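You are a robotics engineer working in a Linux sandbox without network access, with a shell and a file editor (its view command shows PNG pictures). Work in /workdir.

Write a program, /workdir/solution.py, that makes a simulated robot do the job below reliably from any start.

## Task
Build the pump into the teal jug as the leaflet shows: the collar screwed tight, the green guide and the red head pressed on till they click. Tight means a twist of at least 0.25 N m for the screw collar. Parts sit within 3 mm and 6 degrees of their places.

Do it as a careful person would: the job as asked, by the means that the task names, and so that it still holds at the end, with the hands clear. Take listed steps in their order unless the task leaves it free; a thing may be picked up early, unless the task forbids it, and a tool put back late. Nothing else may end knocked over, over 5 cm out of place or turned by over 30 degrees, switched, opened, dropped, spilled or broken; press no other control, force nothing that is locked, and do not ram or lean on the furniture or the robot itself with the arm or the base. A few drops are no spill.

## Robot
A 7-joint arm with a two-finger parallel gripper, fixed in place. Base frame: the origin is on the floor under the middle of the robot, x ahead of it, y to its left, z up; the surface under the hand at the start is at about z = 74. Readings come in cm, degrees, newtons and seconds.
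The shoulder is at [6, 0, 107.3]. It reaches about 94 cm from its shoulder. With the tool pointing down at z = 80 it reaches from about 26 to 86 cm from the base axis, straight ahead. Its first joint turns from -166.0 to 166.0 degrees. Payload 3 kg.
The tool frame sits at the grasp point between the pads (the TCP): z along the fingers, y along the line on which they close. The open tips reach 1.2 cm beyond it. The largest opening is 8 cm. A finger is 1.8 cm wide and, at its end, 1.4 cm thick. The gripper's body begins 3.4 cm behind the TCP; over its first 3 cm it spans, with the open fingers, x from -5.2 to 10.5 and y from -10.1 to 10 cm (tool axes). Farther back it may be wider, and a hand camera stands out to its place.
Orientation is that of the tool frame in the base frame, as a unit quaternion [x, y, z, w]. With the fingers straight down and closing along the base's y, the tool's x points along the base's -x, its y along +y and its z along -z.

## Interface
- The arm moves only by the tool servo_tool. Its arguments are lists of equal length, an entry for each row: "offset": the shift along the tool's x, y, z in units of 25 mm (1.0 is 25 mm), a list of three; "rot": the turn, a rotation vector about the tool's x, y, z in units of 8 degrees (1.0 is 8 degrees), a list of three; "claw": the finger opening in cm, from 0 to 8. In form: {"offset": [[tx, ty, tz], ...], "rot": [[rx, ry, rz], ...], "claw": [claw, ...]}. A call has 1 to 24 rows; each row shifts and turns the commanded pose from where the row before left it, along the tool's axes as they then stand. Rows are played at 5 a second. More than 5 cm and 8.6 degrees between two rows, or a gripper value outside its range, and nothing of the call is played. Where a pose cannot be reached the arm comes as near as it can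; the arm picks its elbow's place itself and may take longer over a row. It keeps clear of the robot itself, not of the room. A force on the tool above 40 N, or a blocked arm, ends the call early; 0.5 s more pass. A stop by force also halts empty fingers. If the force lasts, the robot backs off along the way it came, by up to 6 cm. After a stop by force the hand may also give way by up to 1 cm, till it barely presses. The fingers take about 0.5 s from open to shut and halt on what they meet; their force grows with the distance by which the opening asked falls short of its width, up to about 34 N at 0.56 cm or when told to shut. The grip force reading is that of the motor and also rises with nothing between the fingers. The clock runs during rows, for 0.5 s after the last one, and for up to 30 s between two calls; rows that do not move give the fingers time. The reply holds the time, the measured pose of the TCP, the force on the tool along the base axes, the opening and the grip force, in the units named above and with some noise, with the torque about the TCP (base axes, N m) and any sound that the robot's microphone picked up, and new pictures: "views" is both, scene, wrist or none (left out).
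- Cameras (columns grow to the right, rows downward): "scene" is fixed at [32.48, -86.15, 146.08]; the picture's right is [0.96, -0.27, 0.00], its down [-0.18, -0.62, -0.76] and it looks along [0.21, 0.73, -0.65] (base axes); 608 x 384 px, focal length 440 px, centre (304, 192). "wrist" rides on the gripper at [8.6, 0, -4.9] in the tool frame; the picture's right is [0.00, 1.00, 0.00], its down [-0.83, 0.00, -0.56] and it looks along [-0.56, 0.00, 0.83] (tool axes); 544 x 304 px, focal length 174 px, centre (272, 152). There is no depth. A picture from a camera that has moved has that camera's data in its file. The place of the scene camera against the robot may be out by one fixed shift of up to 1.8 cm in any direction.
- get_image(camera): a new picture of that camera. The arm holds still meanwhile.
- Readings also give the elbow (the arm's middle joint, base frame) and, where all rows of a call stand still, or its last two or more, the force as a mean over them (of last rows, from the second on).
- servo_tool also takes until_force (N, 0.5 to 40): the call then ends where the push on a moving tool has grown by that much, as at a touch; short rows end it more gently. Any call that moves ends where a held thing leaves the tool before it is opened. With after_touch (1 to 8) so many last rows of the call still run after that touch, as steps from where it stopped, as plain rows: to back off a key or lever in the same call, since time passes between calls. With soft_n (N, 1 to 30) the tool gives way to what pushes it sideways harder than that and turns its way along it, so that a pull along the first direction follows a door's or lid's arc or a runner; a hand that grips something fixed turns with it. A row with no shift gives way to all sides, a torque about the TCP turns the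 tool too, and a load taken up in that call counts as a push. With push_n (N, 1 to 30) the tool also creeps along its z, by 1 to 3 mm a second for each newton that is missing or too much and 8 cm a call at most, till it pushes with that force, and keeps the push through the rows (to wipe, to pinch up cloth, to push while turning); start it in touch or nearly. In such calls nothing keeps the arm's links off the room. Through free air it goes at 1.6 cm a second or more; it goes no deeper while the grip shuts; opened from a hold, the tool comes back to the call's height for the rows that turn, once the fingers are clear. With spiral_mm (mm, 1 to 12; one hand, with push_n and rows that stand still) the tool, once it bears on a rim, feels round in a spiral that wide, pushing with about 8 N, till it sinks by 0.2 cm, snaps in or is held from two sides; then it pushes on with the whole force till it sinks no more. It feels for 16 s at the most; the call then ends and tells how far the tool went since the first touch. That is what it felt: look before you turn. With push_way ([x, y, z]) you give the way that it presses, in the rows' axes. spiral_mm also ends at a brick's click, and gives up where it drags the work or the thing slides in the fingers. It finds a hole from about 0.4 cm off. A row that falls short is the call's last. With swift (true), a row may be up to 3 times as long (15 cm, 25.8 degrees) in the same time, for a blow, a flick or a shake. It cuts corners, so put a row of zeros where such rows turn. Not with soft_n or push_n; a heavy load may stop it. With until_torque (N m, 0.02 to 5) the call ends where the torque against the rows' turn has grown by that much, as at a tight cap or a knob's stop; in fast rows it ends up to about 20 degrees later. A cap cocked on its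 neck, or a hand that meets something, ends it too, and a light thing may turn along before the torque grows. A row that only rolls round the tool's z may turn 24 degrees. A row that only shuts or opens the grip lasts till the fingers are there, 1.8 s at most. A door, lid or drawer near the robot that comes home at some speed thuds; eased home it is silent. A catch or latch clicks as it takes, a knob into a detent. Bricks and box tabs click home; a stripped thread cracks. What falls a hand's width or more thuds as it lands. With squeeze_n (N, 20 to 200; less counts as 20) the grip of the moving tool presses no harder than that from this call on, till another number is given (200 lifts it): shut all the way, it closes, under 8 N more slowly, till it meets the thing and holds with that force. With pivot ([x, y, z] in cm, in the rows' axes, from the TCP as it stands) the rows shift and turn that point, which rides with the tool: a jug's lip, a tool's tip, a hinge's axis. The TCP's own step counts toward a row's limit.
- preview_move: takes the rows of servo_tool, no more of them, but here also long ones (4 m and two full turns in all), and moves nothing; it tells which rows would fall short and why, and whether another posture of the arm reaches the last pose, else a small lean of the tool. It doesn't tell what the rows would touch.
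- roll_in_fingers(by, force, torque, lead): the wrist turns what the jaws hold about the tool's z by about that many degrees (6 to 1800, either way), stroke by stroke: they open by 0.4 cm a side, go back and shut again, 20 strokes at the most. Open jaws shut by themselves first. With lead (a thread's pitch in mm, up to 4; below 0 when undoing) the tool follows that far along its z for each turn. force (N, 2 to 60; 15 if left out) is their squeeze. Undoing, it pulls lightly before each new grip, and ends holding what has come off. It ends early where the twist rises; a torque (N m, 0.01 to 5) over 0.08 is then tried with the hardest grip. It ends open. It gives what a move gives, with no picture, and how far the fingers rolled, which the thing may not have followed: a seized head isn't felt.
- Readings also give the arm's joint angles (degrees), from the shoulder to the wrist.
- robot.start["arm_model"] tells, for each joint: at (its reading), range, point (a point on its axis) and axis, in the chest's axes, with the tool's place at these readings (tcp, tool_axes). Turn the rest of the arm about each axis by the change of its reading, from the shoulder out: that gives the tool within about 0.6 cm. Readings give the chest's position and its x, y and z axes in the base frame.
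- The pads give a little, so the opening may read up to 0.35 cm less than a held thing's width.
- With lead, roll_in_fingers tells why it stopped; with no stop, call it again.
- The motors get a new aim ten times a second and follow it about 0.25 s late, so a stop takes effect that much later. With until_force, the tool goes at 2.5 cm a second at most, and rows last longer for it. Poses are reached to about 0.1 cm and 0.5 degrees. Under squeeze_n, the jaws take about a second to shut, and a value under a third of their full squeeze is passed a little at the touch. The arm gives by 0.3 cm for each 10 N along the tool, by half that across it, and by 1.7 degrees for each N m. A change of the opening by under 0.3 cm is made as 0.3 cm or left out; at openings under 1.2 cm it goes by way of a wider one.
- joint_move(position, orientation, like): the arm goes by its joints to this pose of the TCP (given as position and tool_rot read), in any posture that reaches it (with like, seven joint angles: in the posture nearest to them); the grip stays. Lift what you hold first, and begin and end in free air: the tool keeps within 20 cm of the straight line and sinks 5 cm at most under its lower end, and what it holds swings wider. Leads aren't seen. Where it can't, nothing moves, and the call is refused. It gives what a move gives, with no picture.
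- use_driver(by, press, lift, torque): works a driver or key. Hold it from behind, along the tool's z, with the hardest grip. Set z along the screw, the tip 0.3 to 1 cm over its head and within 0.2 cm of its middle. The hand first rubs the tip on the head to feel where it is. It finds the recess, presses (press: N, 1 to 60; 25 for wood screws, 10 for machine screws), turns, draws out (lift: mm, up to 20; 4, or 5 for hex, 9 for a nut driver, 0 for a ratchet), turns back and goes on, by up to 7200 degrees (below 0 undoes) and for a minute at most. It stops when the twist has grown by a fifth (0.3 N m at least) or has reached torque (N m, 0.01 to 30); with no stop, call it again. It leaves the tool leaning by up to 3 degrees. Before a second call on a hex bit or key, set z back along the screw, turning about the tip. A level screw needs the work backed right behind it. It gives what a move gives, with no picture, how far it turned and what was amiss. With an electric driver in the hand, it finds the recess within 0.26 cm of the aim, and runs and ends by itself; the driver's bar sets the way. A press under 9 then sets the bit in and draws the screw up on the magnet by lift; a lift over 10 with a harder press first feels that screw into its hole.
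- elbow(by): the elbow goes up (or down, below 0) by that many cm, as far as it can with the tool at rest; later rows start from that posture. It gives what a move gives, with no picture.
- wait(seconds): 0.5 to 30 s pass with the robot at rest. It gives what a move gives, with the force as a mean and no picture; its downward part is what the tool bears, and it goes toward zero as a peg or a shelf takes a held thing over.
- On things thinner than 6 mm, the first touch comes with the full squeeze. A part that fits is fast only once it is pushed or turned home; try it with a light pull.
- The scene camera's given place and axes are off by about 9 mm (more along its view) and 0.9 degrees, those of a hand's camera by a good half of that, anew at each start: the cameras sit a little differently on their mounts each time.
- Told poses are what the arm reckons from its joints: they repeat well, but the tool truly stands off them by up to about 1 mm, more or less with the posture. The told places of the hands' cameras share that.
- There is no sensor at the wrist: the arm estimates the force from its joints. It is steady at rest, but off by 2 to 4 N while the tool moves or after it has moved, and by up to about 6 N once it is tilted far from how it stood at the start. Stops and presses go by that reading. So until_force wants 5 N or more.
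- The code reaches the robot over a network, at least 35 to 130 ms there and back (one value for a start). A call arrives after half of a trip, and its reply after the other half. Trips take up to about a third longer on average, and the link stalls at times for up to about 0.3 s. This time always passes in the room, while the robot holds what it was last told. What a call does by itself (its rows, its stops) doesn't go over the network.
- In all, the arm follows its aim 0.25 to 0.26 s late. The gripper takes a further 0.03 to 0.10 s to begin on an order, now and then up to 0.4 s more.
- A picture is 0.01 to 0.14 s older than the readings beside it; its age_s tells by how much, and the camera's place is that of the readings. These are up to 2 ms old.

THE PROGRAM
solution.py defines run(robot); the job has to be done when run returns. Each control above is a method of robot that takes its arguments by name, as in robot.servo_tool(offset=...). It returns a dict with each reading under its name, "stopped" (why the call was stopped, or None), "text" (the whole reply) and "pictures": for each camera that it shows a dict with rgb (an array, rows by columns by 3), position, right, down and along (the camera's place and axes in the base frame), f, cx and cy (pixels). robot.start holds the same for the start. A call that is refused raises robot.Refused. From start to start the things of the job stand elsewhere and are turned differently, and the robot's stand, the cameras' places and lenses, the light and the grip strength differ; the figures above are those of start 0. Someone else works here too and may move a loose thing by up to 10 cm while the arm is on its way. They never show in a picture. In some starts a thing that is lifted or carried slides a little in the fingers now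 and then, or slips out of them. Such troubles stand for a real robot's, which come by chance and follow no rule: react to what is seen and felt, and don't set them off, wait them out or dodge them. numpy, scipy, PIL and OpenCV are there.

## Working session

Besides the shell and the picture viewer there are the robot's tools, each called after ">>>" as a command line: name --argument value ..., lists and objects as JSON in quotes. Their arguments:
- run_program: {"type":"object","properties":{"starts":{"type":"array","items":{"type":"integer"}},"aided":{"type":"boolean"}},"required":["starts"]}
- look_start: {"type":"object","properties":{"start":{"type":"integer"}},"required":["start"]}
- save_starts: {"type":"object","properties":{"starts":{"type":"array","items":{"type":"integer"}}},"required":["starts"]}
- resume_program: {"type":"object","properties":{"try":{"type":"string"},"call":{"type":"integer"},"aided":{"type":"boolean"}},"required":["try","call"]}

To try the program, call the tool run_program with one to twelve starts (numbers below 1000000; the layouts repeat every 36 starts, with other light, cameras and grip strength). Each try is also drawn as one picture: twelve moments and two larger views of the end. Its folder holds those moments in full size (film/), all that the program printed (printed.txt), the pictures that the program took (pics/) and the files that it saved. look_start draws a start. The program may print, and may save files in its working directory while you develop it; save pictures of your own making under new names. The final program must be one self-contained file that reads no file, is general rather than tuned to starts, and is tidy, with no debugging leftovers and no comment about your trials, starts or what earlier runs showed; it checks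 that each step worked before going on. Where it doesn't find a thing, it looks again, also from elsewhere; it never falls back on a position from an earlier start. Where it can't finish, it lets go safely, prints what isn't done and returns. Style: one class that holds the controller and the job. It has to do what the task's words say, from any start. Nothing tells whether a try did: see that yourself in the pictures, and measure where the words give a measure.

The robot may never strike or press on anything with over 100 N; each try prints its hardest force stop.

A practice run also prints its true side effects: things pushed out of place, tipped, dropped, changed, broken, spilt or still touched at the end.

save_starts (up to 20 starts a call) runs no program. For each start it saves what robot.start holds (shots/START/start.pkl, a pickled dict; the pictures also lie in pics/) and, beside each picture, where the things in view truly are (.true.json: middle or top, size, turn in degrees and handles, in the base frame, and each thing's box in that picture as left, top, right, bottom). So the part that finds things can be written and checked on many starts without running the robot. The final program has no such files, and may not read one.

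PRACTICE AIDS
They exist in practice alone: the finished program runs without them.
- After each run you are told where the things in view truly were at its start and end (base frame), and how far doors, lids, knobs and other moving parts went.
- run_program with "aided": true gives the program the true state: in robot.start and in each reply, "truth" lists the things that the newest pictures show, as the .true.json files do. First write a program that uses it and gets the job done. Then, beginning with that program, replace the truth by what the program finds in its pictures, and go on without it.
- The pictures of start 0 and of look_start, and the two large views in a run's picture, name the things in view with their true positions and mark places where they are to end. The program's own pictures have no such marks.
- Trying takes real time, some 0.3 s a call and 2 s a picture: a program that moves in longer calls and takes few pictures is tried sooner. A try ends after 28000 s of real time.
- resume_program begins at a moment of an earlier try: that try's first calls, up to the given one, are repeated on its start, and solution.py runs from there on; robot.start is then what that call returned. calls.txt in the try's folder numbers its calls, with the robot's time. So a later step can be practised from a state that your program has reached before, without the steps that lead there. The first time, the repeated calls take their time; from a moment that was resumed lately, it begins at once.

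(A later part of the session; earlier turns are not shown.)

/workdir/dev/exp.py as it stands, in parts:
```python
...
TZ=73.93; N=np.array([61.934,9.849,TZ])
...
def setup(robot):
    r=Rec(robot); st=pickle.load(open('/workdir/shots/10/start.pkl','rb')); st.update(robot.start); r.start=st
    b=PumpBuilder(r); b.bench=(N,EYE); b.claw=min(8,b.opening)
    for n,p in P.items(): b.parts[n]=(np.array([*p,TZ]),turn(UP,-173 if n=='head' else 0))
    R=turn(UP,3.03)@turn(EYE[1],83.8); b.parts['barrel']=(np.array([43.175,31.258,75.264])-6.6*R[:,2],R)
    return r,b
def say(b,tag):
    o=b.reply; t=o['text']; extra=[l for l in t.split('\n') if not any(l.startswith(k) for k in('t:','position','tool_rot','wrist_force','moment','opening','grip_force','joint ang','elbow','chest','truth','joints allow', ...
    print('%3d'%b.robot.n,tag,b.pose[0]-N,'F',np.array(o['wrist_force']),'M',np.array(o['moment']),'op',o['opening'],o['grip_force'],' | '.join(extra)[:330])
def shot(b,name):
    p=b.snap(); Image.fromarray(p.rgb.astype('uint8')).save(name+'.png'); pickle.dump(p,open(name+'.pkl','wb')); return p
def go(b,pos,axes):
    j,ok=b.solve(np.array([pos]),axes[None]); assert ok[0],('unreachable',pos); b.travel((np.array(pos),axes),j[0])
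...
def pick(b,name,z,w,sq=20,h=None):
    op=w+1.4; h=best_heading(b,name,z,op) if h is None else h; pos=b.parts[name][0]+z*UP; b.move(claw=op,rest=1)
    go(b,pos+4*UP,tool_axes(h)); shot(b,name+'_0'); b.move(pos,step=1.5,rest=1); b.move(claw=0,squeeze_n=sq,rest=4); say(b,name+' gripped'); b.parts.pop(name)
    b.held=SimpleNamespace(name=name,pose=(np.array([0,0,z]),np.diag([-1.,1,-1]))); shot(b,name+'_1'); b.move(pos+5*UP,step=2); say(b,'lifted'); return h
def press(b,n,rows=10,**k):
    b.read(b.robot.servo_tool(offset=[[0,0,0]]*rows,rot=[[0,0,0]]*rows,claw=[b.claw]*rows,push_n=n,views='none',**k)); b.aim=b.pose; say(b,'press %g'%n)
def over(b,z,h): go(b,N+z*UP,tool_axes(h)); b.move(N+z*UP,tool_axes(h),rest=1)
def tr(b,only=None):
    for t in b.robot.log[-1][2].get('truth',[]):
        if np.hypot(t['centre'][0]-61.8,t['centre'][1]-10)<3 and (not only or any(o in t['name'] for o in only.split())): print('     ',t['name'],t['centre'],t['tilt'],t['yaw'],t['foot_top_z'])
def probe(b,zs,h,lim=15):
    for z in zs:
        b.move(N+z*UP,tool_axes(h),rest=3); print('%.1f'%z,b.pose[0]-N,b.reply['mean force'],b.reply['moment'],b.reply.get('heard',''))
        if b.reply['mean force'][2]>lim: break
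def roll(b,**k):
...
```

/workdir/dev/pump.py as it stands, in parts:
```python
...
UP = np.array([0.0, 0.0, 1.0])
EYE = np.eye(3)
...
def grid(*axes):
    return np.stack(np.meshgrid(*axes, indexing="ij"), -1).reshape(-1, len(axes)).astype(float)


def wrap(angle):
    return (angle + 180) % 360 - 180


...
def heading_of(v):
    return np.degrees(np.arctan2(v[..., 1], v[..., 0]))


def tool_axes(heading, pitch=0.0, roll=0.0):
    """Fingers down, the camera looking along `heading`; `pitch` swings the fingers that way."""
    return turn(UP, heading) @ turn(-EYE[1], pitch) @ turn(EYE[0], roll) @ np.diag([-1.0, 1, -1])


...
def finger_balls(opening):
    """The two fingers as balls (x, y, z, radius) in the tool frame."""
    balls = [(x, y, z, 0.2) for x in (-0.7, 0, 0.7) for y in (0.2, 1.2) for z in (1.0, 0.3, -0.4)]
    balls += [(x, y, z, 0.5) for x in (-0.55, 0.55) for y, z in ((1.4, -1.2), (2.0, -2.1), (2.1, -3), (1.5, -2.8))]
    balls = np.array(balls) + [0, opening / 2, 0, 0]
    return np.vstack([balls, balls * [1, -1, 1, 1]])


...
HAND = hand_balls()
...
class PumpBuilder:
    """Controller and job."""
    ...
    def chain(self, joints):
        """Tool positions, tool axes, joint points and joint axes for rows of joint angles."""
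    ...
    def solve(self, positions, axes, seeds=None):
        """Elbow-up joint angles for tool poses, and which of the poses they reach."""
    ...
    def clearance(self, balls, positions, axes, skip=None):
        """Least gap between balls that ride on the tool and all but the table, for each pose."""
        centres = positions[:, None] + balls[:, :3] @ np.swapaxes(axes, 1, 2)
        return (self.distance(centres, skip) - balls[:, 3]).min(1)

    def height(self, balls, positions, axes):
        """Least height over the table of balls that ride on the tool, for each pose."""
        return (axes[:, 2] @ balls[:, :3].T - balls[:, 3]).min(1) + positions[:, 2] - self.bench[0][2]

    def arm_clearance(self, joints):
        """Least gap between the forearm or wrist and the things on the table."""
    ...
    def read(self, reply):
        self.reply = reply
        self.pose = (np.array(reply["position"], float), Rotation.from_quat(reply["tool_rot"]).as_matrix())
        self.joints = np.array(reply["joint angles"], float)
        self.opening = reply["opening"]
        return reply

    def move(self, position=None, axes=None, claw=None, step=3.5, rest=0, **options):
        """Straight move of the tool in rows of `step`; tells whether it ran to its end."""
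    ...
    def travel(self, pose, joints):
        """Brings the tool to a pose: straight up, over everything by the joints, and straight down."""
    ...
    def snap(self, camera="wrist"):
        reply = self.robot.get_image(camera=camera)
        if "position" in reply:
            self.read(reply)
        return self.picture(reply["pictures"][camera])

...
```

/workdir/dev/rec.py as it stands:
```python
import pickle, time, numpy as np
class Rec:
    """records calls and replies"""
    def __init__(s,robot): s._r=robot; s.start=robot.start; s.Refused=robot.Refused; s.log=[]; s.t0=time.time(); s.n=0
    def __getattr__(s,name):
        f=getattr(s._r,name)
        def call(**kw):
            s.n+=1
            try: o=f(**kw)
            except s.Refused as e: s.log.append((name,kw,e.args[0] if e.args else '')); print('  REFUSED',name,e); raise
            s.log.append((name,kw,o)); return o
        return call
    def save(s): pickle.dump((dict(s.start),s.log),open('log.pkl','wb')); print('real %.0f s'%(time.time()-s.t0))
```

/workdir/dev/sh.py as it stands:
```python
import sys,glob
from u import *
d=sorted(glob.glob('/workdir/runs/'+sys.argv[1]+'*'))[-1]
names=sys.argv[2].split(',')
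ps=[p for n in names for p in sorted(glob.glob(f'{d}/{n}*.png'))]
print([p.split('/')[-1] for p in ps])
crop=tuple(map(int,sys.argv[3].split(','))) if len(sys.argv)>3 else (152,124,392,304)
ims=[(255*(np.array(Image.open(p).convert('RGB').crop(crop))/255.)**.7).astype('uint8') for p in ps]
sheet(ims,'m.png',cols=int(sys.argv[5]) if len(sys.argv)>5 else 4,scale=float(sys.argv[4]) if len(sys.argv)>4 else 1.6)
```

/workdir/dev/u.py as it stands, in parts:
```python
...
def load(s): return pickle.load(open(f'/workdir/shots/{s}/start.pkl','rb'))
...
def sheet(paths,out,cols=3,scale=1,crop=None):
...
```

View /workdir/dev/m.png

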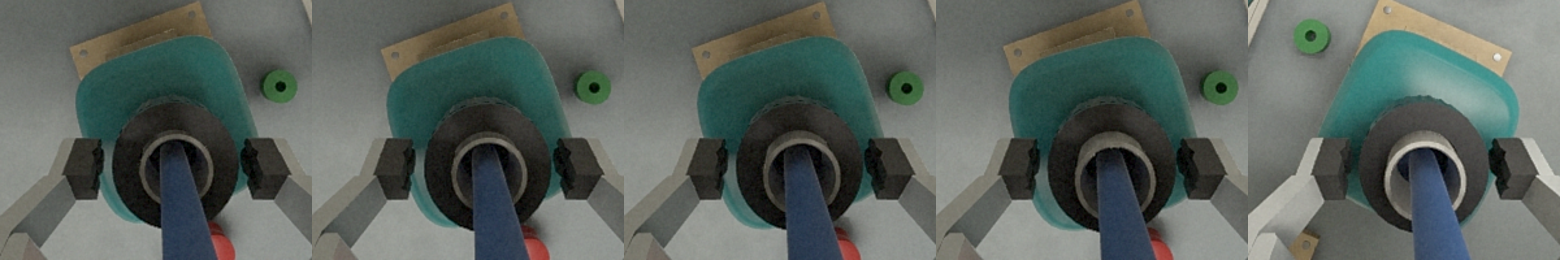

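```bash
cd /workdir && tail -8 runs/021_start10/calls.txt | tr '\n' ';' && cat > solution.py <<'E'
import sys
sys.path.insert(0,'/workdir/dev')
from exp import *
def yaws(b):
    b.snap(); return [(t['name'][-6:],t['yaw'],t['centre']) for t in b.robot.log[-1][2]['truth'] if 'jug' in t['name'] or 'collar' in t['name']]
def run(robot):
    r,b=setup(robot); b.stack=[(1.9,14),(1.3,15.5),(.6,20)]; b.claw=0
    for n in('seal','barrel','ball','spring','piston','collar'): b.parts.pop(n)
    C=np.array([.3,0,.4]); pitch=-35
    for k,h in enumerate(np.arange(120,70,-2.5)):
        A=tool_axes(h,pitch); b.move(N+13.85*UP-A@C,A,rest=3); b.aim=(N+13.85*UP-A@C,A)
        print(h,'%.1f'%wrap(heading_of(b.pose[1][:,1])-90),b.reply['moment'],np.round(b.reply['mean force']),b.opening,b.reply.get('heard',''),yaws(b) if k%2==0 else '')
    b.move(claw=6,rest=3); print(b.reply['moment'],yaws(b))
E
```

```text
180 266.8 s servo_tool;181 269.4 s servo_tool;182 273.7 s servo_tool;183 274.5 s servo_tool;184 276.2 s servo_tool;185 277.3 s servo_tool;186 278.8 s servo_tool;187 279.1 s get_image;
```

>>> resume_program --try "021_start10" --call 184 --aided true

```text
start 10: the program ran to its end; ended at 305 s after 32 calls; force stops 0; side effects: none; picture: runs/022_start10/film.png
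truly, at the start (base frame, cm): neck seal middle [57.0, 26.3, 74.7], turned 136.0 degrees; pump barrel middle [42.9, 31.4, 75.3], turned 90.0 degrees; valve ball middle [46.4, 3.0, 74.6], turned 7.0 degrees; pump spring middle [63.4, 33.1, 76.0], turned 124.0 degrees; pump piston middle [49.5, 21.6, 77.5], turned 104.0 degrees; dose ring middle [55.7, -15.0, 74.6], turned -119.0 degrees; screw collar middle [44.3, 7.7, 75.0], turned 167.0 degrees; stem guide middle [73.0, 7.9, 74.8], turned -101.0 degrees; pump head middle [59.7, -4.7, 75.2], turned -173.0 degrees; teal quart jug middle [61.8, 10.0, 81.0], turned -90.0 degrees
truly, at the end (base frame, cm): pump barrel middle [61.8, 10.0, 82.8], turned -135.0 degrees; pump piston middle [61.8, 10.0, 90.2], turned 92.0 degrees; dose ring middle [55.7, -15.0, 74.6], turned -119.0 degrees; screw collar middle [61.8, 10.0, 87.4], turned -27.0 degrees; stem guide middle [73.0, 7.9, 74.8], turned -101.0 degrees; pump head middle [59.7, -4.7, 75.2], turned -173.0 degrees; teal quart jug middle [61.8, 10.0, 81.0], turned -95.0 degrees; pump leaflet middle [88.3, 11.9, 87.3], turned -90.0 degrees
120.0 120.1 [0.04, 0.02, -0.04] [-2. -0.  3.] 4.59  [('collar', -19.0, [61.8, 10.0, 87.4]), ('rt jug', -94.0, [61.8, 10.0, 81.0])]
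117.5 117.8 [0.03, 0.0, -0.05] [-4.  0.  2.] 4.59  
115.0 115.9 [-0.17, -0.06, 0.21] [-4.  1.  1.] 4.55  [('collar', -20.0, [61.8, 10.0, 87.4]), ('rt jug', -95.0, [61.8, 10.0, 81.0])]
112.5 113.5 [0.01, 0.34, 0.28] [-3. -0.  2.] 4.55  
110.0 111.3 [0.05, 0.51, 0.28] [-2.  0.  2.] 4.55  [('collar', -22.0, [61.8, 10.0, 87.4]), ('rt jug', -95.0, [61.8, 10.0, 81.0])]
107.5 109.0 [0.02, 0.27, 0.72] [-4.  1.  2.] 4.59  
105.0 106.0 [0.07, -0.29, 0.48] [-4. -1.  3.] 4.62  [('collar', -24.0, [61.8, 10.0, 87.4]), ('rt jug', -95.0, [61.8, 10.0, 81.0])]
102.5 103.7 [0.04, -0.25, 0.57] [-4. -3.  2.] 4.62  
100.0 101.0 [-0.1, -0.27, 0.65] [-4. -3.  2.] 4.66  [('collar', -25.0, [61.8, 10.0, 87.4]), ('rt jug', -95.0, [61.8, 10.0, 81.0])]
97.5 98.4 [-0.18, -0.28, 0.55] [-3. -3.  2.] 4.66  
95.0 95.9 [0.02, 0.14, 0.66] [-5. -2.  2.] 4.66  [('collar', -26.0, [61.8, 10.0, 87.4]), ('rt jug', -95.0, [61.8, 10.0, 81.0])]
92.5 93.4 [0.01, 0.6, 0.29] [-3. -2.  2.] 4.66  
90.0 90.8 [-0.03, 0.3, 0.19] [-4.  1.  1.] 4.66  [('collar', -26.0, [61.8, 10.0, 87.4]), ('rt jug', -95.0, [61.8, 10.0, 81.0])]
87.5 88.3 [-0.09, -0.46, 0.49] [-6.  2.  1.] 4.66  
85.0 85.7 [-0.27, -0.03, 0.05] [-5.  3.  1.] 4.62  [('collar', -26.0, [61.8, 10.0, 87.4]), ('rt jug', -95.0, [61.8, 10.0, 81.0])]
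82.5 83.0 [-0.17, -0.34, 0.11] [-2.  4. -0.] 4.59  
80.0 80.5 [0.04, -0.14, 0.2] [-4.  5.  0.] 4.55  [('collar', -26.0, [61.8, 10.0, 87.4]), ('rt jug', -95.0, [61.8, 10.0, 81.0])]
77.5 78.8 [-0.11, 0.1, 0.54] [-3.  5. -1.] 4.55  
75.0 76.1 [0.1, 0.21, 0.47] [-6.  4. -0.] 4.59  [('collar', -26.0, [61.8, 10.0, 87.4]), ('rt jug', -95.0, [61.8, 10.0, 81.0])]
72.5 73.8 [-0.13, 0.15, 0.87] [-5.  4.  1.] 4.59  
[-0.09, 0.24, 0.02] [('collar', -27.0, [61.8, 10.0, 87.4]), ('rt jug', -95.0, [61.8, 10.0, 81.0])]
```

```bash
cd /workdir && cat > solution.py <<'E'
import sys
sys.path.insert(0,'/workdir/dev')
from exp import *
import exp
def run(robot):
    r,b=setup(robot); b.stack=[(2.4,14.4),(1.3,15.5),(.6,20)]; b.claw=6
    for n in('seal','barrel','ball','spring','piston','collar'): b.parts.pop(n)
    b.move(b.aim[0]+9*UP)
    pick(b,'guide',2.1,3.2); over(b,19.7+2.1+1,0); shot(b,'g2'); tr(b,'guide piston')
    probe(b,np.arange(22.0,19,-.4),0,10); probe(b,np.arange(18.5,16.0,-.25),0,28); shot(b,'g3'); tr(b,'guide piston')
    b.move(b.aim[0]+.5*UP,claw=4.5,rest=3); b.held=None; b.move(b.aim[0]+5*UP); shot(b,'g4'); tr(b,'guide piston')
E
```

```text
(no output)
```

>>> resume_program --try "022_start10" --call 216 --aided true

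```text
start 10: the program crashed; ended at 335 s after 21 calls; force stops 1, the hardest at 48 N; side effects: pp piston is still touched; picture: runs/023_start10/film.png
truly, at the start (base frame, cm): neck seal middle [57.0, 26.3, 74.7], turned 136.0 degrees; pump barrel middle [42.9, 31.4, 75.3], turned 90.0 degrees; valve ball middle [46.4, 3.0, 74.6], turned 7.0 degrees; pump spring middle [63.4, 33.1, 76.0], turned 124.0 degrees; pump piston middle [49.5, 21.6, 77.5], turned 104.0 degrees; dose ring middle [55.7, -15.0, 74.6], turned -119.0 degrees; screw collar middle [44.3, 7.7, 75.0], turned 167.0 degrees; stem guide middle [73.0, 7.9, 74.8], turned -101.0 degrees; pump head middle [59.7, -4.7, 75.2], turned -173.0 degrees; teal quart jug middle [61.8, 10.0, 81.0], turned -90.0 degrees
truly, at the end (base frame, cm): pump barrel middle [61.8, 10.0, 82.8], turned -135.0 degrees; pump piston middle [62.1, 10.1, 90.1], turned 92.0 degrees; dose ring middle [55.7, -15.0, 74.6], turned -119.0 degrees; screw collar middle [61.8, 10.0, 87.4], turned -27.0 degrees; stem guide middle [73.0, 7.9, 74.8], turned -101.0 degrees; pump head middle [59.7, -4.7, 75.2], turned -173.0 degrees; teal quart jug middle [61.8, 10.0, 81.0], turned -95.0 degrees; pump leaflet middle [88.3, 11.9, 87.3], turned -90.0 degrees
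guide heading 140.0 gap 0.75
  8 guide gripped [11.88 -1.92  3.69] F [-0.6  2.   1.6] M [-0.22 -0.07  0.19] op 0.0 7.3 the forearm leant on something, up to 10 N | hardest press of base, trunk or arm so far: 42 N | stops so far: 1
 10 lifted [11.06 -2.2   6.91] F [-0.9  2.8  0.9] M [-0.09  0.11  0.09] op 0.0 7.3 the forearm leant on something, up to 6 N | hardest press of base, trunk or arm so far: 42 N | stops so far: 1
      pump piston [61.9, 10.0, 90.1] 2 92.0 [86.6, 93.6]
22.0 [ 0.01 -0.02 21.99] [-1.59, -0.19, 2.61] [0.15, 0.09, 0.13] 
21.6 [ 0.01 -0.02 21.58] [-1.31, -0.07, 2.47] [0.07, 0.13, 0.05] 
21.2 [ 0.02  0.01 21.17] [-2.53, 0.27, 2.5] [0.11, -0.02, 0.07] 
20.8 [ 0.03  0.02 20.94] [-2.88, 0.68, 6.35] [-0.05, -0.02, 0.07] 
20.4 [ 0.12  0.01 20.95] [-4.44, 1.34, 14.85] [-0.1, -0.01, 0.03] 
Traceback (most recent call last):
  File "solution.py", line 10, in run
    probe(b,np.arange(22.0,19,-.4),0,10); probe(b,np.arange(18.5,16.0,-.25),0,28); shot(b,'g3'); tr(b,'guide piston')
                                          ~~~~~^^^^^^^^^^^^^^^^^^^^^^^^^^^^^^^^^^
  File "/workdir/dev/exp.py", line 36, in probe
    b.move(N+z*UP,tool_axes(h),rest=3); print('%.1f'%z,b.pose[0]-N,b.reply['mean force'],b.reply['moment'],b.reply.get('heard',''))
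                                                                   ~~~~~~~^^^^^^^^^^^^^^
KeyError: 'mean force'
```

```bash
cd /workdir/dev && cat > t1.py <<'E'
from exp import *
class R: start=pickle.load(open('/workdir/shots/10/start.pkl','rb'))
b=PumpBuilder(R); b.bench=(N,EYE); b.stack=[(2.4,14.4),(1.3,15.5),(.5,19.7)]
for z in (2.1,3.7,5,6.1,7,9):
    j,ok=b.solve(np.array([[73.098,7.711,TZ+z]]),tool_axes(140)[None]); pts,dirs=b.chain(j)[2:]
    print(z,j[0].round(),b.arm_clearance(j),(pts[0,3:]-N).round(1).tolist())
print(b.model['range'].tolist(),b.model['point'].tolist(),b.model['tcp'])
E
python t1.py; sed -n 216,228p ../runs/023_start10/calls.txt | tr '\n' ';'; ls ../runs/023_start10/film; python sh.py 023 guide 0,0,544,304 1 2
```

```text
2.1 [   7.   48.    0.   95.    0.   37. -133.] [-1.55] [[-27.1, -6.5, 48.4], [2.4, -3.1, 22.8], [2.4, -3.1, 22.8], [11.2, -2.1, 12.1]]
3.7 [   7.   46.    0.   96.    0.   38. -133.] [-0.36] [[-27.7, -6.6, 49.4], [2.4, -3.1, 24.4], [2.4, -3.1, 24.4], [11.2, -2.1, 13.7]]
5 [   7.   44.    0.   96.    0.   39. -133.] [0.73] [[-28.1, -6.6, 50.2], [2.4, -3.1, 25.7], [2.4, -3.1, 25.7], [11.2, -2.1, 15.0]]
6.1 [   7.   43.    0.   97.    0.   40. -133.] [1.7] [[-28.5, -6.7, 50.8], [2.4, -3.1, 26.8], [2.4, -3.1, 26.8], [11.2, -2.1, 16.1]]
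7 [   7.   42.    0.   97.    0.   41. -133.] [2.52] [[-28.8, -6.7, 51.3], [2.4, -3.1, 27.7], [2.4, -3.1, 27.7], [11.2, -2.1, 17.0]]
9 [   7.   40.    0.   97.    0.   43. -133.] [4.38] [[-29.5, -6.8, 52.3], [2.4, -3.1, 29.7], [2.4, -3.1, 29.7], [11.2, -2.1, 19.0]]
[[-164.0, 164.0], [-99.0, 99.0], [-164.0, 164.0], [6.0, 174.0], [-164.0, 164.0], [-33.0, 179.0], [-209.0, 119.0]] [[6.0, 0.0, 0.0], [6.0, 0.0, 0.0], [0.01, -1.93, 30.97], [7.82, -4.18, 32.34], [44.09, -12.48, 19.75], [44.09, -12.48, 19.75], [52.72, -14.19, 9.05]] [ 52.72 -14.17  -0.95]
216 305.5 s get_image;217 306.6 s servo_tool;218 307.8 s servo_tool;219 308.9 s servo_tool;220 311.8 s joint_move;221 313.7 s servo_tool;222 313.8 s get_image;223 315.2 s servo_tool;224 318.5 s servo_tool;225 318.5 s get_image;226 319.6 s servo_tool;227 321.5 s servo_tool;228 325.6 s joint_move;00_274s.png
01_274s.png
02_290s.png
03_290s.png
04_290s.png
05_305s.png
06_305s.png
07_326s.png
08_326s.png
09_326s.png
10_335s.png
11_335s.png
['guide_0.png', 'guide_1.png']
```

View /workdir/runs/023_start10/film/11_335s.png

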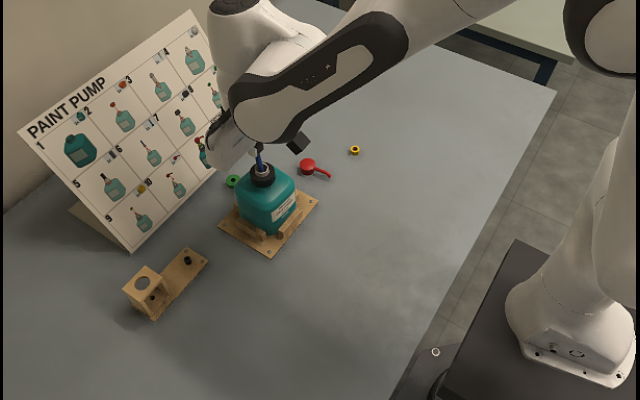

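```bash
cd /workdir && cat >> dev/exp.py <<'E'
def stage(b,name,z,w,to):
    O=grid(np.arange(-180,180,10),np.arange(-45,30,5)); ax=tool_axes(O[:,0],O[:,1]); pos=b.parts[name][0]+z*UP-ax@[0,0,.5]; op=w+1.2
    balls=np.vstack([HAND,finger_balls(op)]); g=b.clearance(balls,pos,ax,skip=name); hh=b.height(balls,pos,ax); j,ok=b.solve(pos,ax); ag=b.arm_clearance(j)
    good=ok&(g>.5)&(hh>.1)&(ag>1.5); k=np.argmin(np.where(good,abs(O[:,1]),1e9)); print('stage',good.sum(),O[k],g[k],hh[k],ag[k])
    b.move(claw=op); b.travel((pos[k]+3*UP,ax[k]),j[k]); b.move(pos[k],step=1.5,rest=1); b.move(claw=0,squeeze_n=20,rest=4); say(b,'gripped'); p=b.parts.pop(name)
    b.held=SimpleNamespace(name=name,pose=((p[0]-pos[k])@ax[k],ax[k].T@p[1])); b.move(pos[k]+5*UP); q=np.array([*to,TZ]); go(b,pos[k]-p[0]+q+2*UP,ax[k]); b.move(pos[k]-p[0]+q+.03*UP,step=1,rest=1); b.move(claw=op,rest=3); b.held=None; b.parts[name]=(q,p[1]); b.move(b.aim[0]+4*UP)
E
sed -i "s/b.reply\['mean force'\]/b.reply.get('mean force',b.reply['wrist_force'])/g" dev/exp.py
cat > solution.py <<'E'
import sys
sys.path.insert(0,'/workdir/dev')
from exp import *
def run(robot):
    r,b=setup(robot); b.stack=[(2.4,14.4),(1.3,15.5),(.6,20)]; b.claw=6
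    for n in('seal','barrel','ball','spring','piston','collar'): b.parts.pop(n)
    b.move(b.aim[0]+9*UP)
    stage(b,'guide',1.25,3.2,(48,20))
    pick(b,'guide',2.1,3.2); over(b,19.7+2.1+1,0); shot(b,'g2'); tr(b,'guide piston')
    probe(b,np.arange(22.0,19,-.4),0,10); probe(b,np.arange(18.5,16.0,-.25),0,28); shot(b,'g3'); tr(b,'guide piston')
    b.move(b.pose[0],claw=4.5,rest=3); b.held=None; b.move(b.aim[0]+5*UP); shot(b,'g4'); tr(b,'guide piston')
E
```

```text
(no output)
```

>>> resume_program --try "022_start10" --call 216 --aided true

```text
start 10: the program crashed; ended at 320 s after 8 calls; force stops 3, the hardest at 79 N; side effects: none; picture: runs/024_start10/film.png
truly, at the start (base frame, cm): neck seal middle [57.0, 26.3, 74.7], turned 136.0 degrees; pump barrel middle [42.9, 31.4, 75.3], turned 90.0 degrees; valve ball middle [46.4, 3.0, 74.6], turned 7.0 degrees; pump spring middle [63.4, 33.1, 76.0], turned 124.0 degrees; pump piston middle [49.5, 21.6, 77.5], turned 104.0 degrees; dose ring middle [55.7, -15.0, 74.6], turned -119.0 degrees; screw collar middle [44.3, 7.7, 75.0], turned 167.0 degrees; stem guide middle [73.0, 7.9, 74.8], turned -101.0 degrees; pump head middle [59.7, -4.7, 75.2], turned -173.0 degrees; teal quart jug middle [61.8, 10.0, 81.0], turned -90.0 degrees
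truly, at the end (base frame, cm): pump barrel middle [61.8, 10.0, 82.8], turned -135.0 degrees; pump piston middle [61.1, 10.3, 90.2], turned 91.0 degrees; dose ring middle [55.7, -15.0, 74.6], turned -119.0 degrees; screw collar middle [61.8, 10.0, 87.4], turned -26.0 degrees; stem guide middle [73.0, 7.9, 74.8], turned -101.0 degrees; teal quart jug middle [61.8, 10.0, 81.0], turned -95.0 degrees; pump leaflet middle [88.3, 11.9, 87.3], turned -90.0 degrees
stage 0 [-180.  -45.] -5.090534715139994 0.2014718625761418 -1.181429864706458
  7 gripped [11.8  -2.3  10.13] F [0.2 3.4 1.7] M [-0.18  0.22 -0.17] op 0.0 22.0 stops so far: 2, the hardest at 79 N
Traceback (most recent call last):
  File "solution.py", line 8, in run
    stage(b,'guide',1.25,3.2,(48,20))
    ~~~~~^^^^^^^^^^^^^^^^^^^^^^^^^^^^
  File "/workdir/dev/exp.py", line 49, in stage
    b.held=SimpleNamespace(name=name,pose=((p[0]-pos[k])@ax[k],ax[k].T@p[1])); b.move(pos[k]+5*UP); q=np.array([*to,TZ]); go(b,pos[k]-p[0]+q+2*UP,ax[k]); b.move(pos[k]-p[0]+q+.03*UP,step=1,rest=1); b.move(claw=op,rest=3); b.held=None; b.parts[name]=(q,p[1]); b.move(b.aim[0]+4*UP)
                                                                                                                          ~~^^^^^^^^^^^^^^^^^^^^^^^^^^^^
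  File "/workdir/dev/exp.py", line 20, in go
    j,ok=b.solve(np.array([pos]),axes[None]); assert ok[0],('unreachable',pos); b.travel((np.array(pos),axes),j[0])
                                                     ~~^^^
AssertionError: ('unreachable', array([47.65, 20.  , 77.53]))
```

```bash
cd /workdir/dev && cat > t1.py <<'E'
from exp import *
class R: start=pickle.load(open('/workdir/shots/10/start.pkl','rb'))
b=PumpBuilder(R); b.bench=(N,EYE)
for st in ([],[(2.4,14.4),(1.3,15.5),(.5,19.7)]):
    b.stack=st
    O=grid(np.arange(-180,180,10),np.arange(-45,30,7.5),[-24,-16,-8,0,8,16,24]); ax=tool_axes(*O.T); pos=np.array([73.098,7.711,TZ+1.5])-ax@[0,0,.5]
    balls=np.vstack([HAND,finger_balls(4.4)]); g=b.clearance(balls,pos,ax); hh=b.height(balls,pos,ax); m=(g>.3)&(hh>0); j,ok=b.solve(pos[m],ax[m]); ag=b.arm_clearance(j)
    T=np.column_stack([O[m],g[m],hh[m],ag])[ok]; T=T[T[:,5]>0]; print(len(T)); print(T[np.argsort(abs(T[:,1])+2*abs(T[:,2])-5*np.minimum(T[:,5],2))][:8])
E
python t1.py
```

```text
9
[[140.     0.     0.     0.74   0.8    3.3 ]
 [140.     0.    -8.     0.47   0.33   2.42]
 [150.     0.    -8.     0.33   0.33   2.67]
 [130.     7.5   -8.     0.6    0.25   3.36]
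 [150.    -7.5    8.     0.56   0.25   2.5 ]
 [140.     7.5   -8.     0.38   0.25   3.76]
 [130.    15.    -8.     0.45   0.18   4.74]
 [-20.   -30.     8.     0.38   0.11   8.7 ]]
3
[[130.    15.    -8.     0.45   0.18   0.8 ]
 [-20.   -30.     8.     0.38   0.11   5.5 ]
 [ 20.   -30.    -8.     0.38   0.11   4.62]]
```

```bash
cd /workdir && python - <<'E'
s=open('dev/exp.py').read()
s=s.replace("O=grid(np.arange(-180,180,10),np.arange(-45,30,5)); ax=tool_axes(O[:,0],O[:,1])","O=grid(np.arange(-180,180,10),np.arange(-45,30,7.5),[-8,0,8]); ax=tool_axes(*O.T)")
s=s.replace("good=ok&(g>.5)&(hh>.1)&(ag>1.5);","good=ok&(g>.3)&(hh>.05)&(ag>1.5); assert good.any();")
s=s.replace("b.travel((np.array(pos),axes),j[0])","assert b.arm_clearance(j)[0]>1; b.travel((np.array(pos),axes),j[0])")
open('dev/exp.py','w').write(s)
s=open('solution.py').read().replace("'guide',1.25,","'guide',1.5,")
open('solution.py','w').write(s)
E
```

```text
(no output)
```

>>> resume_program --try "022_start10" --call 216 --aided true

```text
start 10: the program ran to its end; ended at 361 s after 45 calls; force stops 10, the hardest at 64 N; side effects: pp guide on the floor; picture: runs/025_start10/film.png
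truly, at the start (base frame, cm): neck seal middle [57.0, 26.3, 74.7], turned 136.0 degrees; pump barrel middle [42.9, 31.4, 75.3], turned 90.0 degrees; valve ball middle [46.4, 3.0, 74.6], turned 7.0 degrees; pump spring middle [63.4, 33.1, 76.0], turned 124.0 degrees; pump piston middle [49.5, 21.6, 77.5], turned 104.0 degrees; dose ring middle [55.7, -15.0, 74.6], turned -119.0 degrees; screw collar middle [44.3, 7.7, 75.0], turned 167.0 degrees; stem guide middle [73.0, 7.9, 74.8], turned -101.0 degrees; pump head middle [59.7, -4.7, 75.2], turned -173.0 degrees; teal quart jug middle [61.8, 10.0, 81.0], turned -90.0 degrees
truly, at the end (base frame, cm): pump barrel middle [61.8, 10.0, 82.8], turned -135.0 degrees; pump piston middle [62.0, 10.0, 90.1], turned 92.0 degrees; dose ring middle [55.7, -15.0, 74.6], turned -119.0 degrees; screw collar middle [61.8, 10.0, 87.4], turned -27.0 degrees; pump head middle [59.7, -4.7, 75.2], turned -173.0 degrees; teal quart jug middle [61.8, 10.0, 81.0], turned -95.0 degrees; pump leaflet middle [88.3, 11.9, 87.3], turned -90.0 degrees
stage 2 [-20. -30.   8.] 0.3809342236980291 0.11140804871006083 5.18860636459512
  7 gripped [11.42 -2.2   2.01] F [-0.1  1.3 -0.5] M [0.07 0.15 0.23] op 3.11 17.7 
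guide heading 0.0 gap 4.35
 19 guide gripped [-13.98  10.13   2.09] F [-0.8  0.1  1.8] M [0.02 0.1  0.12] op 0.04 0.0 
 21 lifted [-13.99  10.13   7.09] F [0.1 2.5 1.1] M [-0.11 -0.07 -0.13] op 0.04 0.0 
      pump piston [61.8, 10.0, 90.2] 0 92.0 [86.7, 93.7]
22.0 [-0.    0.03 22.02] [1.16, 1.89, 4.27] [-0.34, 0.31, 0.2] 
21.6 [ 0.01  0.02 21.65] [0.66, 2.8, 4.09] [-0.47, 0.39, 0.23] 
21.2 [ 0.02  0.03 21.3 ] [0.21, 1.14, 3.77] [-0.29, 0.29, 0.1] 
20.8 [ 0.03  0.02 20.95] [-0.15, 0.73, 6.8] [-0.15, 0.22, 0.14] 
20.4 [ 0.07  0.04 20.89] [-0.5, 0.98, 12.34] [-0.08, 0.34, 0.17] 
18.5 [ 0.45  0.16 20.91] [-0.4, -0.3, 3.5] [0.04, 0.24, -0.18] 
18.2 [ 0.53  0.1  20.93] [-0.5, 0.4, 4.9] [-0.02, 0.17, 0.0] 
18.0 [ 0.63  0.2  20.91] [-3.6, 0.0, 9.4] [-0.01, 0.0, 0.03] 
17.8 [ 0.66  0.2  20.89] [-2.6, 0.2, 10.9] [-0.01, 0.07, 0.05] 
17.5 [ 0.87  0.16 20.93] [-2.3, 1.7, 10.7] [-0.13, 0.08, 0.11] 
17.2 [ 0.93  0.21 20.96] [-2.7, 1.7, 8.8] [-0.06, 0.07, 0.0] 
17.0 [ 0.9   0.15 20.92] [-1.5, 1.4, 9.8] [-0.01, 0.18, 0.05] 
16.8 [ 1.01  0.14 20.94] [-0.8, -0.4, 8.6] [-0.1, 0.16, 0.04] 
16.5 [ 1.2   0.15 20.98] [-2.7, 1.3, 9.0] [-0.29, 0.02, -0.02] 
16.2 [ 1.17  0.11 20.98] [-2.7, 2.1, 9.4] [-0.34, -0.06, 0.03] 
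      pump piston [62.0, 10.0, 90.1] 3 92.0 [86.5, 93.7]
      pump piston [62.0, 10.0, 90.1] 3 92.0 [86.6, 93.7]
```

```bash
cd /workdir/dev && sed -n 217,236p ../runs/025_start10/calls.txt | tr '\n' ';'; ls ../runs/025_start10/film | tr '\n' ' '; python -c "
from u import *
import glob
f=sorted(glob.glob('../runs/025_start10/film/*.png'))
sheet([f[i] for i in (3,5,7,9)],'m.png',cols=2,scale=.9)"
```

```text
217 306.6 s servo_tool;218 308.0 s servo_tool;219 309.1 s servo_tool;220 311.4 s joint_move;221 313.3 s servo_tool;222 314.5 s servo_tool;223 316.6 s servo_tool;224 317.6 s servo_tool;225 319.4 s servo_tool;226 322.0 s joint_move;227 323.8 s servo_tool;228 324.9 s servo_tool;229 326.5 s servo_tool;230 327.4 s servo_tool;231 328.4 s servo_tool;232 329.9 s joint_move;233 329.9 s get_image;234 331.4 s servo_tool;235 334.6 s servo_tool;236 334.6 s get_image;00_305s.png 01_305s.png 02_322s.png 03_322s.png 04_322s.png 05_339s.png 06_339s.png 07_358s.png 08_358s.png 09_358s.png 10_361s.png 11_361s.png 
```

View /workdir/dev/m.png

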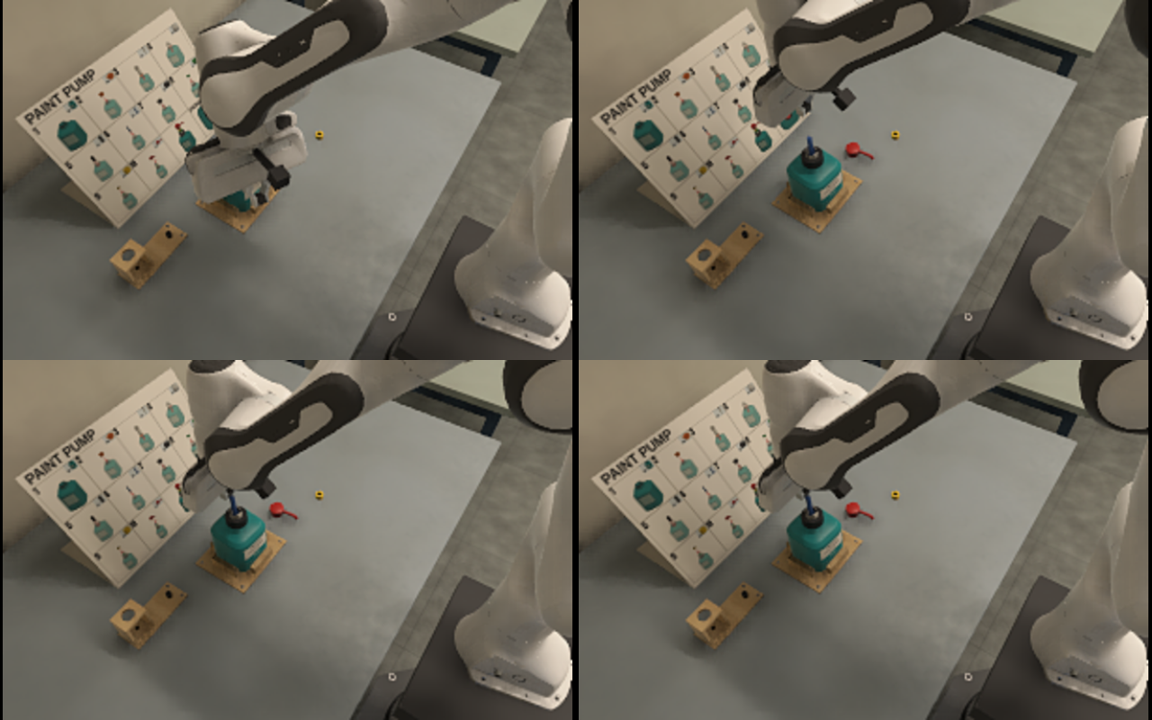

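```bash
cd /workdir && cat > solution.py <<'E'
import sys
sys.path.insert(0,'/workdir/dev')
from exp import *
def run(robot):
    r,b=setup(robot); b.stack=[(2.4,14.4),(1.3,15.5),(.6,20)]; b.claw=0
    for n in('seal','barrel','ball','spring','piston','collar'): b.parts.pop(n)
    p=b.parts.pop('guide'); pos,A=b.pose; b.held=SimpleNamespace(name='guide',pose=((p[0]-pos)@A,A.T))
    shot(b,'a0'); b.move(pos+5*UP); shot(b,'a1'); q=np.array([48,20,TZ])
    try: go(b,pos-p[0]+q+2*UP,A)
    finally:
        for n,k,o in r.log:
            if 'position' in o: print(n,o['t'],o['position'],o['opening'],o['grip_force'],o['stopped'],o.get('heard'))
    shot(b,'a2')
    if b.opening<1: return
    b.move(pos-p[0]+q+.1*UP,step=1,rest=1); b.move(claw=4.6,rest=3); b.held=None; b.move(b.aim[0]+4*UP); shot(b,'a3'); print([t for t in r.log[-1][2]['truth'] if 'guide' in t['name']])
E
```

```text
(no output)
```

>>> resume_program --try "025_start10" --call 223 --aided true

```text
start 10: the program ran to its end; ended at 328 s after 11 calls; force stops 0; side effects: none; picture: runs/026_start10/film.png
truly, at the start (base frame, cm): neck seal middle [57.0, 26.3, 74.7], turned 136.0 degrees; pump barrel middle [42.9, 31.4, 75.3], turned 90.0 degrees; valve ball middle [46.4, 3.0, 74.6], turned 7.0 degrees; pump spring middle [63.4, 33.1, 76.0], turned 124.0 degrees; pump piston middle [49.5, 21.6, 77.5], turned 104.0 degrees; dose ring middle [55.7, -15.0, 74.6], turned -119.0 degrees; screw collar middle [44.3, 7.7, 75.0], turned 167.0 degrees; stem guide middle [73.0, 7.9, 74.8], turned -101.0 degrees; pump head middle [59.7, -4.7, 75.2], turned -173.0 degrees; teal quart jug middle [61.8, 10.0, 81.0], turned -90.0 degrees
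truly, at the end (base frame, cm): dose ring middle [55.7, -15.0, 74.6], turned -119.0 degrees; stem guide middle [48.0, 20.2, 74.8], turned -100.0 degrees; pump leaflet middle [88.3, 11.9, 87.3], turned -90.0 degrees
servo_tool 317.8 [73.35, 7.7, 80.86] 3.11 18.3 None None
servo_tool 319.6 [73.28, 7.71, 95.91] 3.11 18.2 None None
joint_move 322.2 [48.28, 19.92, 96.04] 3.11 18.1 None None
servo_tool 324.0 [48.37, 19.89, 77.91] 3.11 18.2 None None
[{'name': 'stem guide', 'centre': [48.0, 20.2, 74.8], 'size': [3.2, 3.2, 1.7], 'yaw': -100.0, 'tilt': 0, 'foot_top_z': [74.0, 75.7]}]
```

```bash
cd /workdir && python - <<'E'
s=open('dev/exp.py').read()
s=s.replace("say(b,'lifted'); return h","say(b,'lifted'); assert b.opening>.5,'lost'; return h")
s=s.replace("b.move(N+z*UP,tool_axes(h),rest=1)\n","b.move(N+z*UP,tool_axes(h),rest=1); assert b.opening>.5,'lost'\n")
s=s.replace(">lim: break",">lim: return False\n    return True")
open('dev/exp.py','w').write(s)
E
cat > solution.py <<'E'
import sys
sys.path.insert(0,'/workdir/dev')
from exp import *
def run(robot):
    r,b=setup(robot); b.stack=[(2.4,14.4),(1.3,15.5),(.6,20)]; b.claw=4.6
    for n in('seal','barrel','ball','spring','piston','collar'): b.parts.pop(n)
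    b.parts['guide']=(np.array([48.15,20.07,TZ]),EYE)
    pick(b,'guide',2.1,3.2,sq=30); over(b,19.7+2.1+1,0); shot(b,'g2'); tr(b,'guide piston')
    if probe(b,np.arange(22.0,19,-.4),0,12): probe(b,np.arange(18.5,15.6,-.25),0,28)
    shot(b,'g3'); tr(b,'guide piston')
E
```

```text
(no output)
```

>>> resume_program --try "026_start10" --call 234 --aided true

```text
start 10: the program ran to its end; ended at 369 s after 33 calls; force stops 1, the hardest at 51 N; side effects: pp guide is still touched; picture: runs/027_start10/film.png
truly, at the start (base frame, cm): neck seal middle [57.0, 26.3, 74.7], turned 136.0 degrees; pump barrel middle [42.9, 31.4, 75.3], turned 90.0 degrees; valve ball middle [46.4, 3.0, 74.6], turned 7.0 degrees; pump spring middle [63.4, 33.1, 76.0], turned 124.0 degrees; pump piston middle [49.5, 21.6, 77.5], turned 104.0 degrees; dose ring middle [55.7, -15.0, 74.6], turned -119.0 degrees; screw collar middle [44.3, 7.7, 75.0], turned 167.0 degrees; stem guide middle [73.0, 7.9, 74.8], turned -101.0 degrees; pump head middle [59.7, -4.7, 75.2], turned -173.0 degrees; teal quart jug middle [61.8, 10.0, 81.0], turned -90.0 degrees
truly, at the end (base frame, cm): pump barrel middle [61.8, 10.0, 82.8], turned -135.0 degrees; pump piston middle [61.9, 10.0, 90.1], turned 92.0 degrees; dose ring middle [55.7, -15.0, 74.6], turned -119.0 degrees; screw collar middle [61.8, 10.0, 87.4], turned -26.0 degrees; stem guide middle [61.8, 10.0, 89.5], turned -104.0 degrees; pump head middle [59.7, -4.7, 75.2], turned -173.0 degrees; teal quart jug middle [61.8, 10.0, 81.0], turned -95.0 degrees; pump leaflet middle [88.3, 11.9, 87.3], turned -90.0 degrees
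guide heading 0.0 gap 4.35
  5 guide gripped [-13.82  10.17   2.05] F [-2.1  1.9  4.4] M [-0.38 -0.02  0.05] op 3.07 29.0 
  7 lifted [-13.82  10.19   7.08] F [0.  1.1 1.1] M [-0.1   0.19  0.14] op 3.07 29.1 
      pump piston [61.8, 10.0, 90.2] 0 92.0 [86.7, 93.7]
      stem guide [61.9, 9.9, 95.6] 0 -107.0 [94.7, 96.4]
22.0 [ 0.06 -0.05 22.  ] [-0.42, 3.67, 2.81] [-0.32, 0.18, 0.08] 
21.6 [ 0.06 -0.03 21.58] [-1.19, 2.83, 2.51] [-0.21, 0.14, 0.22] 
21.2 [ 0.07 -0.05 21.15] [0.03, 2.18, 1.97] [-0.12, 0.23, 0.31] 
20.8 [ 0.06 -0.02 20.74] [0.56, 1.54, 2.43] [-0.04, 0.21, 0.31] 
20.4 [ 0.06 -0.02 20.36] [0.09, 2.09, 2.71] [-0.08, 0.12, 0.26] 
20.0 [ 0.07 -0.02 19.95] [-0.02, 2.51, 1.82] [-0.14, 0.09, 0.3] 
19.6 [ 0.07 -0.03 19.56] [-1.37, 2.18, 2.19] [-0.09, -0.06, 0.21] 
19.2 [ 0.07 -0.01 19.12] [-1.29, 0.95, 2.47] [-0.01, 0.02, 0.25] 
18.5 [ 0.06  0.01 18.52] [-0.49, 1.32, 1.84] [0.01, 0.15, 0.12] 
18.2 [ 0.07 -0.01 18.27] [-0.79, 1.09, 0.84] [0.03, 0.06, 0.1] 
18.0 [ 0.05 -0.01 17.94] [-1.39, 0.67, 1.11] [-0.02, -0.05, 0.09] 
17.8 [ 0.06  0.   17.74] [-1.06, 1.4, 1.82] [-0.12, 0.01, 0.11] 
17.5 [ 0.08 -0.04 17.5 ] [-0.58, 1.27, 1.4] [0.0, 0.13, 0.18] 
17.2 [ 0.08 -0.02 17.24] [-0.36, 2.14, 1.33] [-0.09, 0.19, 0.23] 
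17.0 [ 0.04  0.03 17.16] [-2.71, 2.93, 5.45] [-0.03, 0.19, 0.27] 
16.8 [ 0.02  0.03 16.84] [-3.01, 3.82, 4.12] [-0.17, 0.12, 0.24] 
16.5 [ 0.03  0.04 16.83] [-4.55, 3.55, 9.71] [-0.17, 0.15, 0.24] 
16.2 [ 0.04  0.05 16.83] [-6.34, 3.21, 13.84] [-0.17, 0.17, 0.23] 
16.0 [ 0.06  0.05 16.51] [-6.43, 2.88, 23.62] [-0.16, 0.05, 0.21] snap
15.8 [ 0.06  0.05 16.51] [-5.15, 2.95, 16.29] [-0.2, 0.12, 0.21] 
      pump piston [61.9, 10.0, 90.1] 1 92.0 [86.6, 93.7]
      stem guide [61.8, 10.0, 89.5] 0 -104.0 [88.7, 90.4]
```

```bash
cd /workdir && cat > solution.py <<'E'
import sys
sys.path.insert(0,'/workdir/dev')
from exp import *
def run(robot):
    r,b=setup(robot); b.stack=[(2.4,14.4),(1.6,16.4),(.6,20)]; b.claw=0
    for n in('seal','barrel','ball','spring','piston','collar','guide'): b.parts.pop(n)
    b.move(b.pose[0]+.1*UP,claw=4.5,rest=3); b.move(b.aim[0]+6*UP); shot(b,'g4'); tr(b,'guide piston')
    pick(b,'ring',1.45,2.1); over(b,19.7+1.45+1,0); shot(b,'r2'); tr(b,'ring')
    probe(b,np.arange(21.2,17.5,-.4),0,10); shot(b,'r3'); tr(b,'ring'); b.move(b.pose[0],claw=3.5,rest=3); b.held=None; b.move(b.aim[0]+6*UP); shot(b,'r4'); tr(b,'ring piston')
    h=pick(b,'head',1.6,3.6,sq=30,h=7); H=h+(-95+173)
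    print(H); over(b,19.7+1.6+1.5,H); shot(b,'h2'); tr(b,'head')
    probe(b,np.arange(21.5,18.5,-.25),H,24); shot(b,'h3'); tr(b,'head piston')
E
```

```text
(no output)
```

>>> resume_program --try "027_start10" --call 267 --aided true

```text
start 10: the program crashed; ended at 419 s after 40 calls; force stops 3, the hardest at 63 N; side effects: none; picture: runs/028_start10/film.png
truly, at the start (base frame, cm): neck seal middle [57.0, 26.3, 74.7], turned 136.0 degrees; pump barrel middle [42.9, 31.4, 75.3], turned 90.0 degrees; valve ball middle [46.4, 3.0, 74.6], turned 7.0 degrees; pump spring middle [63.4, 33.1, 76.0], turned 124.0 degrees; pump piston middle [49.5, 21.6, 77.5], turned 104.0 degrees; dose ring middle [55.7, -15.0, 74.6], turned -119.0 degrees; screw collar middle [44.3, 7.7, 75.0], turned 167.0 degrees; stem guide middle [73.0, 7.9, 74.8], turned -101.0 degrees; pump head middle [59.7, -4.7, 75.2], turned -173.0 degrees; teal quart jug middle [61.8, 10.0, 81.0], turned -90.0 degrees
truly, at the end (base frame, cm): pump piston middle [61.9, 10.1, 90.1], turned 92.0 degrees; dose ring middle [61.9, 10.1, 91.0], turned -119.0 degrees; screw collar middle [61.8, 10.0, 87.4], turned -26.0 degrees; stem guide middle [61.9, 10.0, 89.5], turned -104.0 degrees; pump head middle [59.7, -4.7, 75.2], turned -173.0 degrees; teal quart jug middle [61.8, 10.0, 81.0], turned -95.0 degrees; pump leaflet middle [88.3, 11.9, 87.3], turned -90.0 degrees
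      pump piston [61.8, 10.0, 90.1] 1 92.0 [86.6, 93.6]
      stem guide [61.8, 10.0, 89.5] 0 -104.0 [88.7, 90.4]
ring heading 0.0 gap 2.80
 10 ring gripped [ -6.16 -25.15   1.6 ] F [-0.9  1.1  1.6] M [-0.02  0.03  0.24] op 2.04 17.9 stops so far: 1, the hardest at 63 N
 12 lifted [ -6.14 -25.1    6.52] F [-1.9  0.9  1.4] M [-0.11  0.03  0.21] op 2.04 18.3 stops so far: 1, the hardest at 63 N
      dose ring [61.9, 10.1, 95.2] 0 -119.0 [94.6, 95.8]
21.2 [ 0.06  0.15 21.28] [-1.0, 2.38, 2.45] [-0.13, 0.09, 0.17] 
20.8 [ 0.05  0.14 20.88] [-1.27, 2.66, 4.28] [-0.13, 0.05, 0.22] 
20.4 [ 0.06  0.14 20.48] [-1.31, 2.27, 3.0] [-0.08, 0.07, 0.16] 
20.0 [ 0.04  0.13 20.06] [-1.07, 1.6, 4.4] [0.03, 0.16, 0.17] 
19.6 [ 0.08  0.14 19.65] [-0.82, 2.02, 3.99] [0.01, 0.2, 0.17] 
19.2 [ 0.08  0.13 19.22] [-1.62, 2.09, 2.19] [0.0, 0.15, 0.21] 
18.8 [ 0.09  0.13 18.85] [-0.37, 3.0, 2.69] [-0.07, 0.24, 0.13] 
18.4 [ 0.08  0.13 18.43] [-0.82, 0.72, 2.86] [0.11, 0.13, 0.15] 
18.0 [ 0.1   0.13 18.06] [-0.75, 1.13, 3.43] [0.03, 0.12, 0.22] 
17.6 [ 0.08  0.15 17.99] [-1.8, 0.57, 9.54] [-0.02, 0.16, 0.22] 
      dose ring [61.9, 10.1, 91.0] 0 -119.0 [90.4, 91.6]
      pump piston [61.9, 10.0, 90.1] 1 92.0 [86.6, 93.6]
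      dose ring [61.9, 10.1, 91.0] 0 -119.0 [90.4, 91.6]
 38 head gripped [  0.18 -14.7    5.96] F [-1.3  2.7  1. ] M [-0.08  0.01  0.09] op 0.0 22.6 stops so far: 3, the hardest at 63 N
 40 lifted [ -0.   -14.39   6.6 ] F [0.6 1.4 0.4] M [ 0.05  0.24 -0.04] op 0.0 21.9 stops so far: 3, the hardest at 63 N
Traceback (most recent call last):
  File "solution.py", line 10, in run
    h=pick(b,'head',1.6,3.6,sq=30,h=7); H=h+(-95+173)
  File "/workdir/dev/exp.py", line 27, in pick
    b.held=SimpleNamespace(name=name,pose=(np.array([0,0,z]),np.diag([-1.,1,-1]))); shot(b,name+'_1'); b.move(pos+5*UP,step=2); say(b,'lifted'); assert b.opening>.5,'lost'; return h
                                                                                                                                                        ^^^^^^^^^^^^
AssertionError: lost
```

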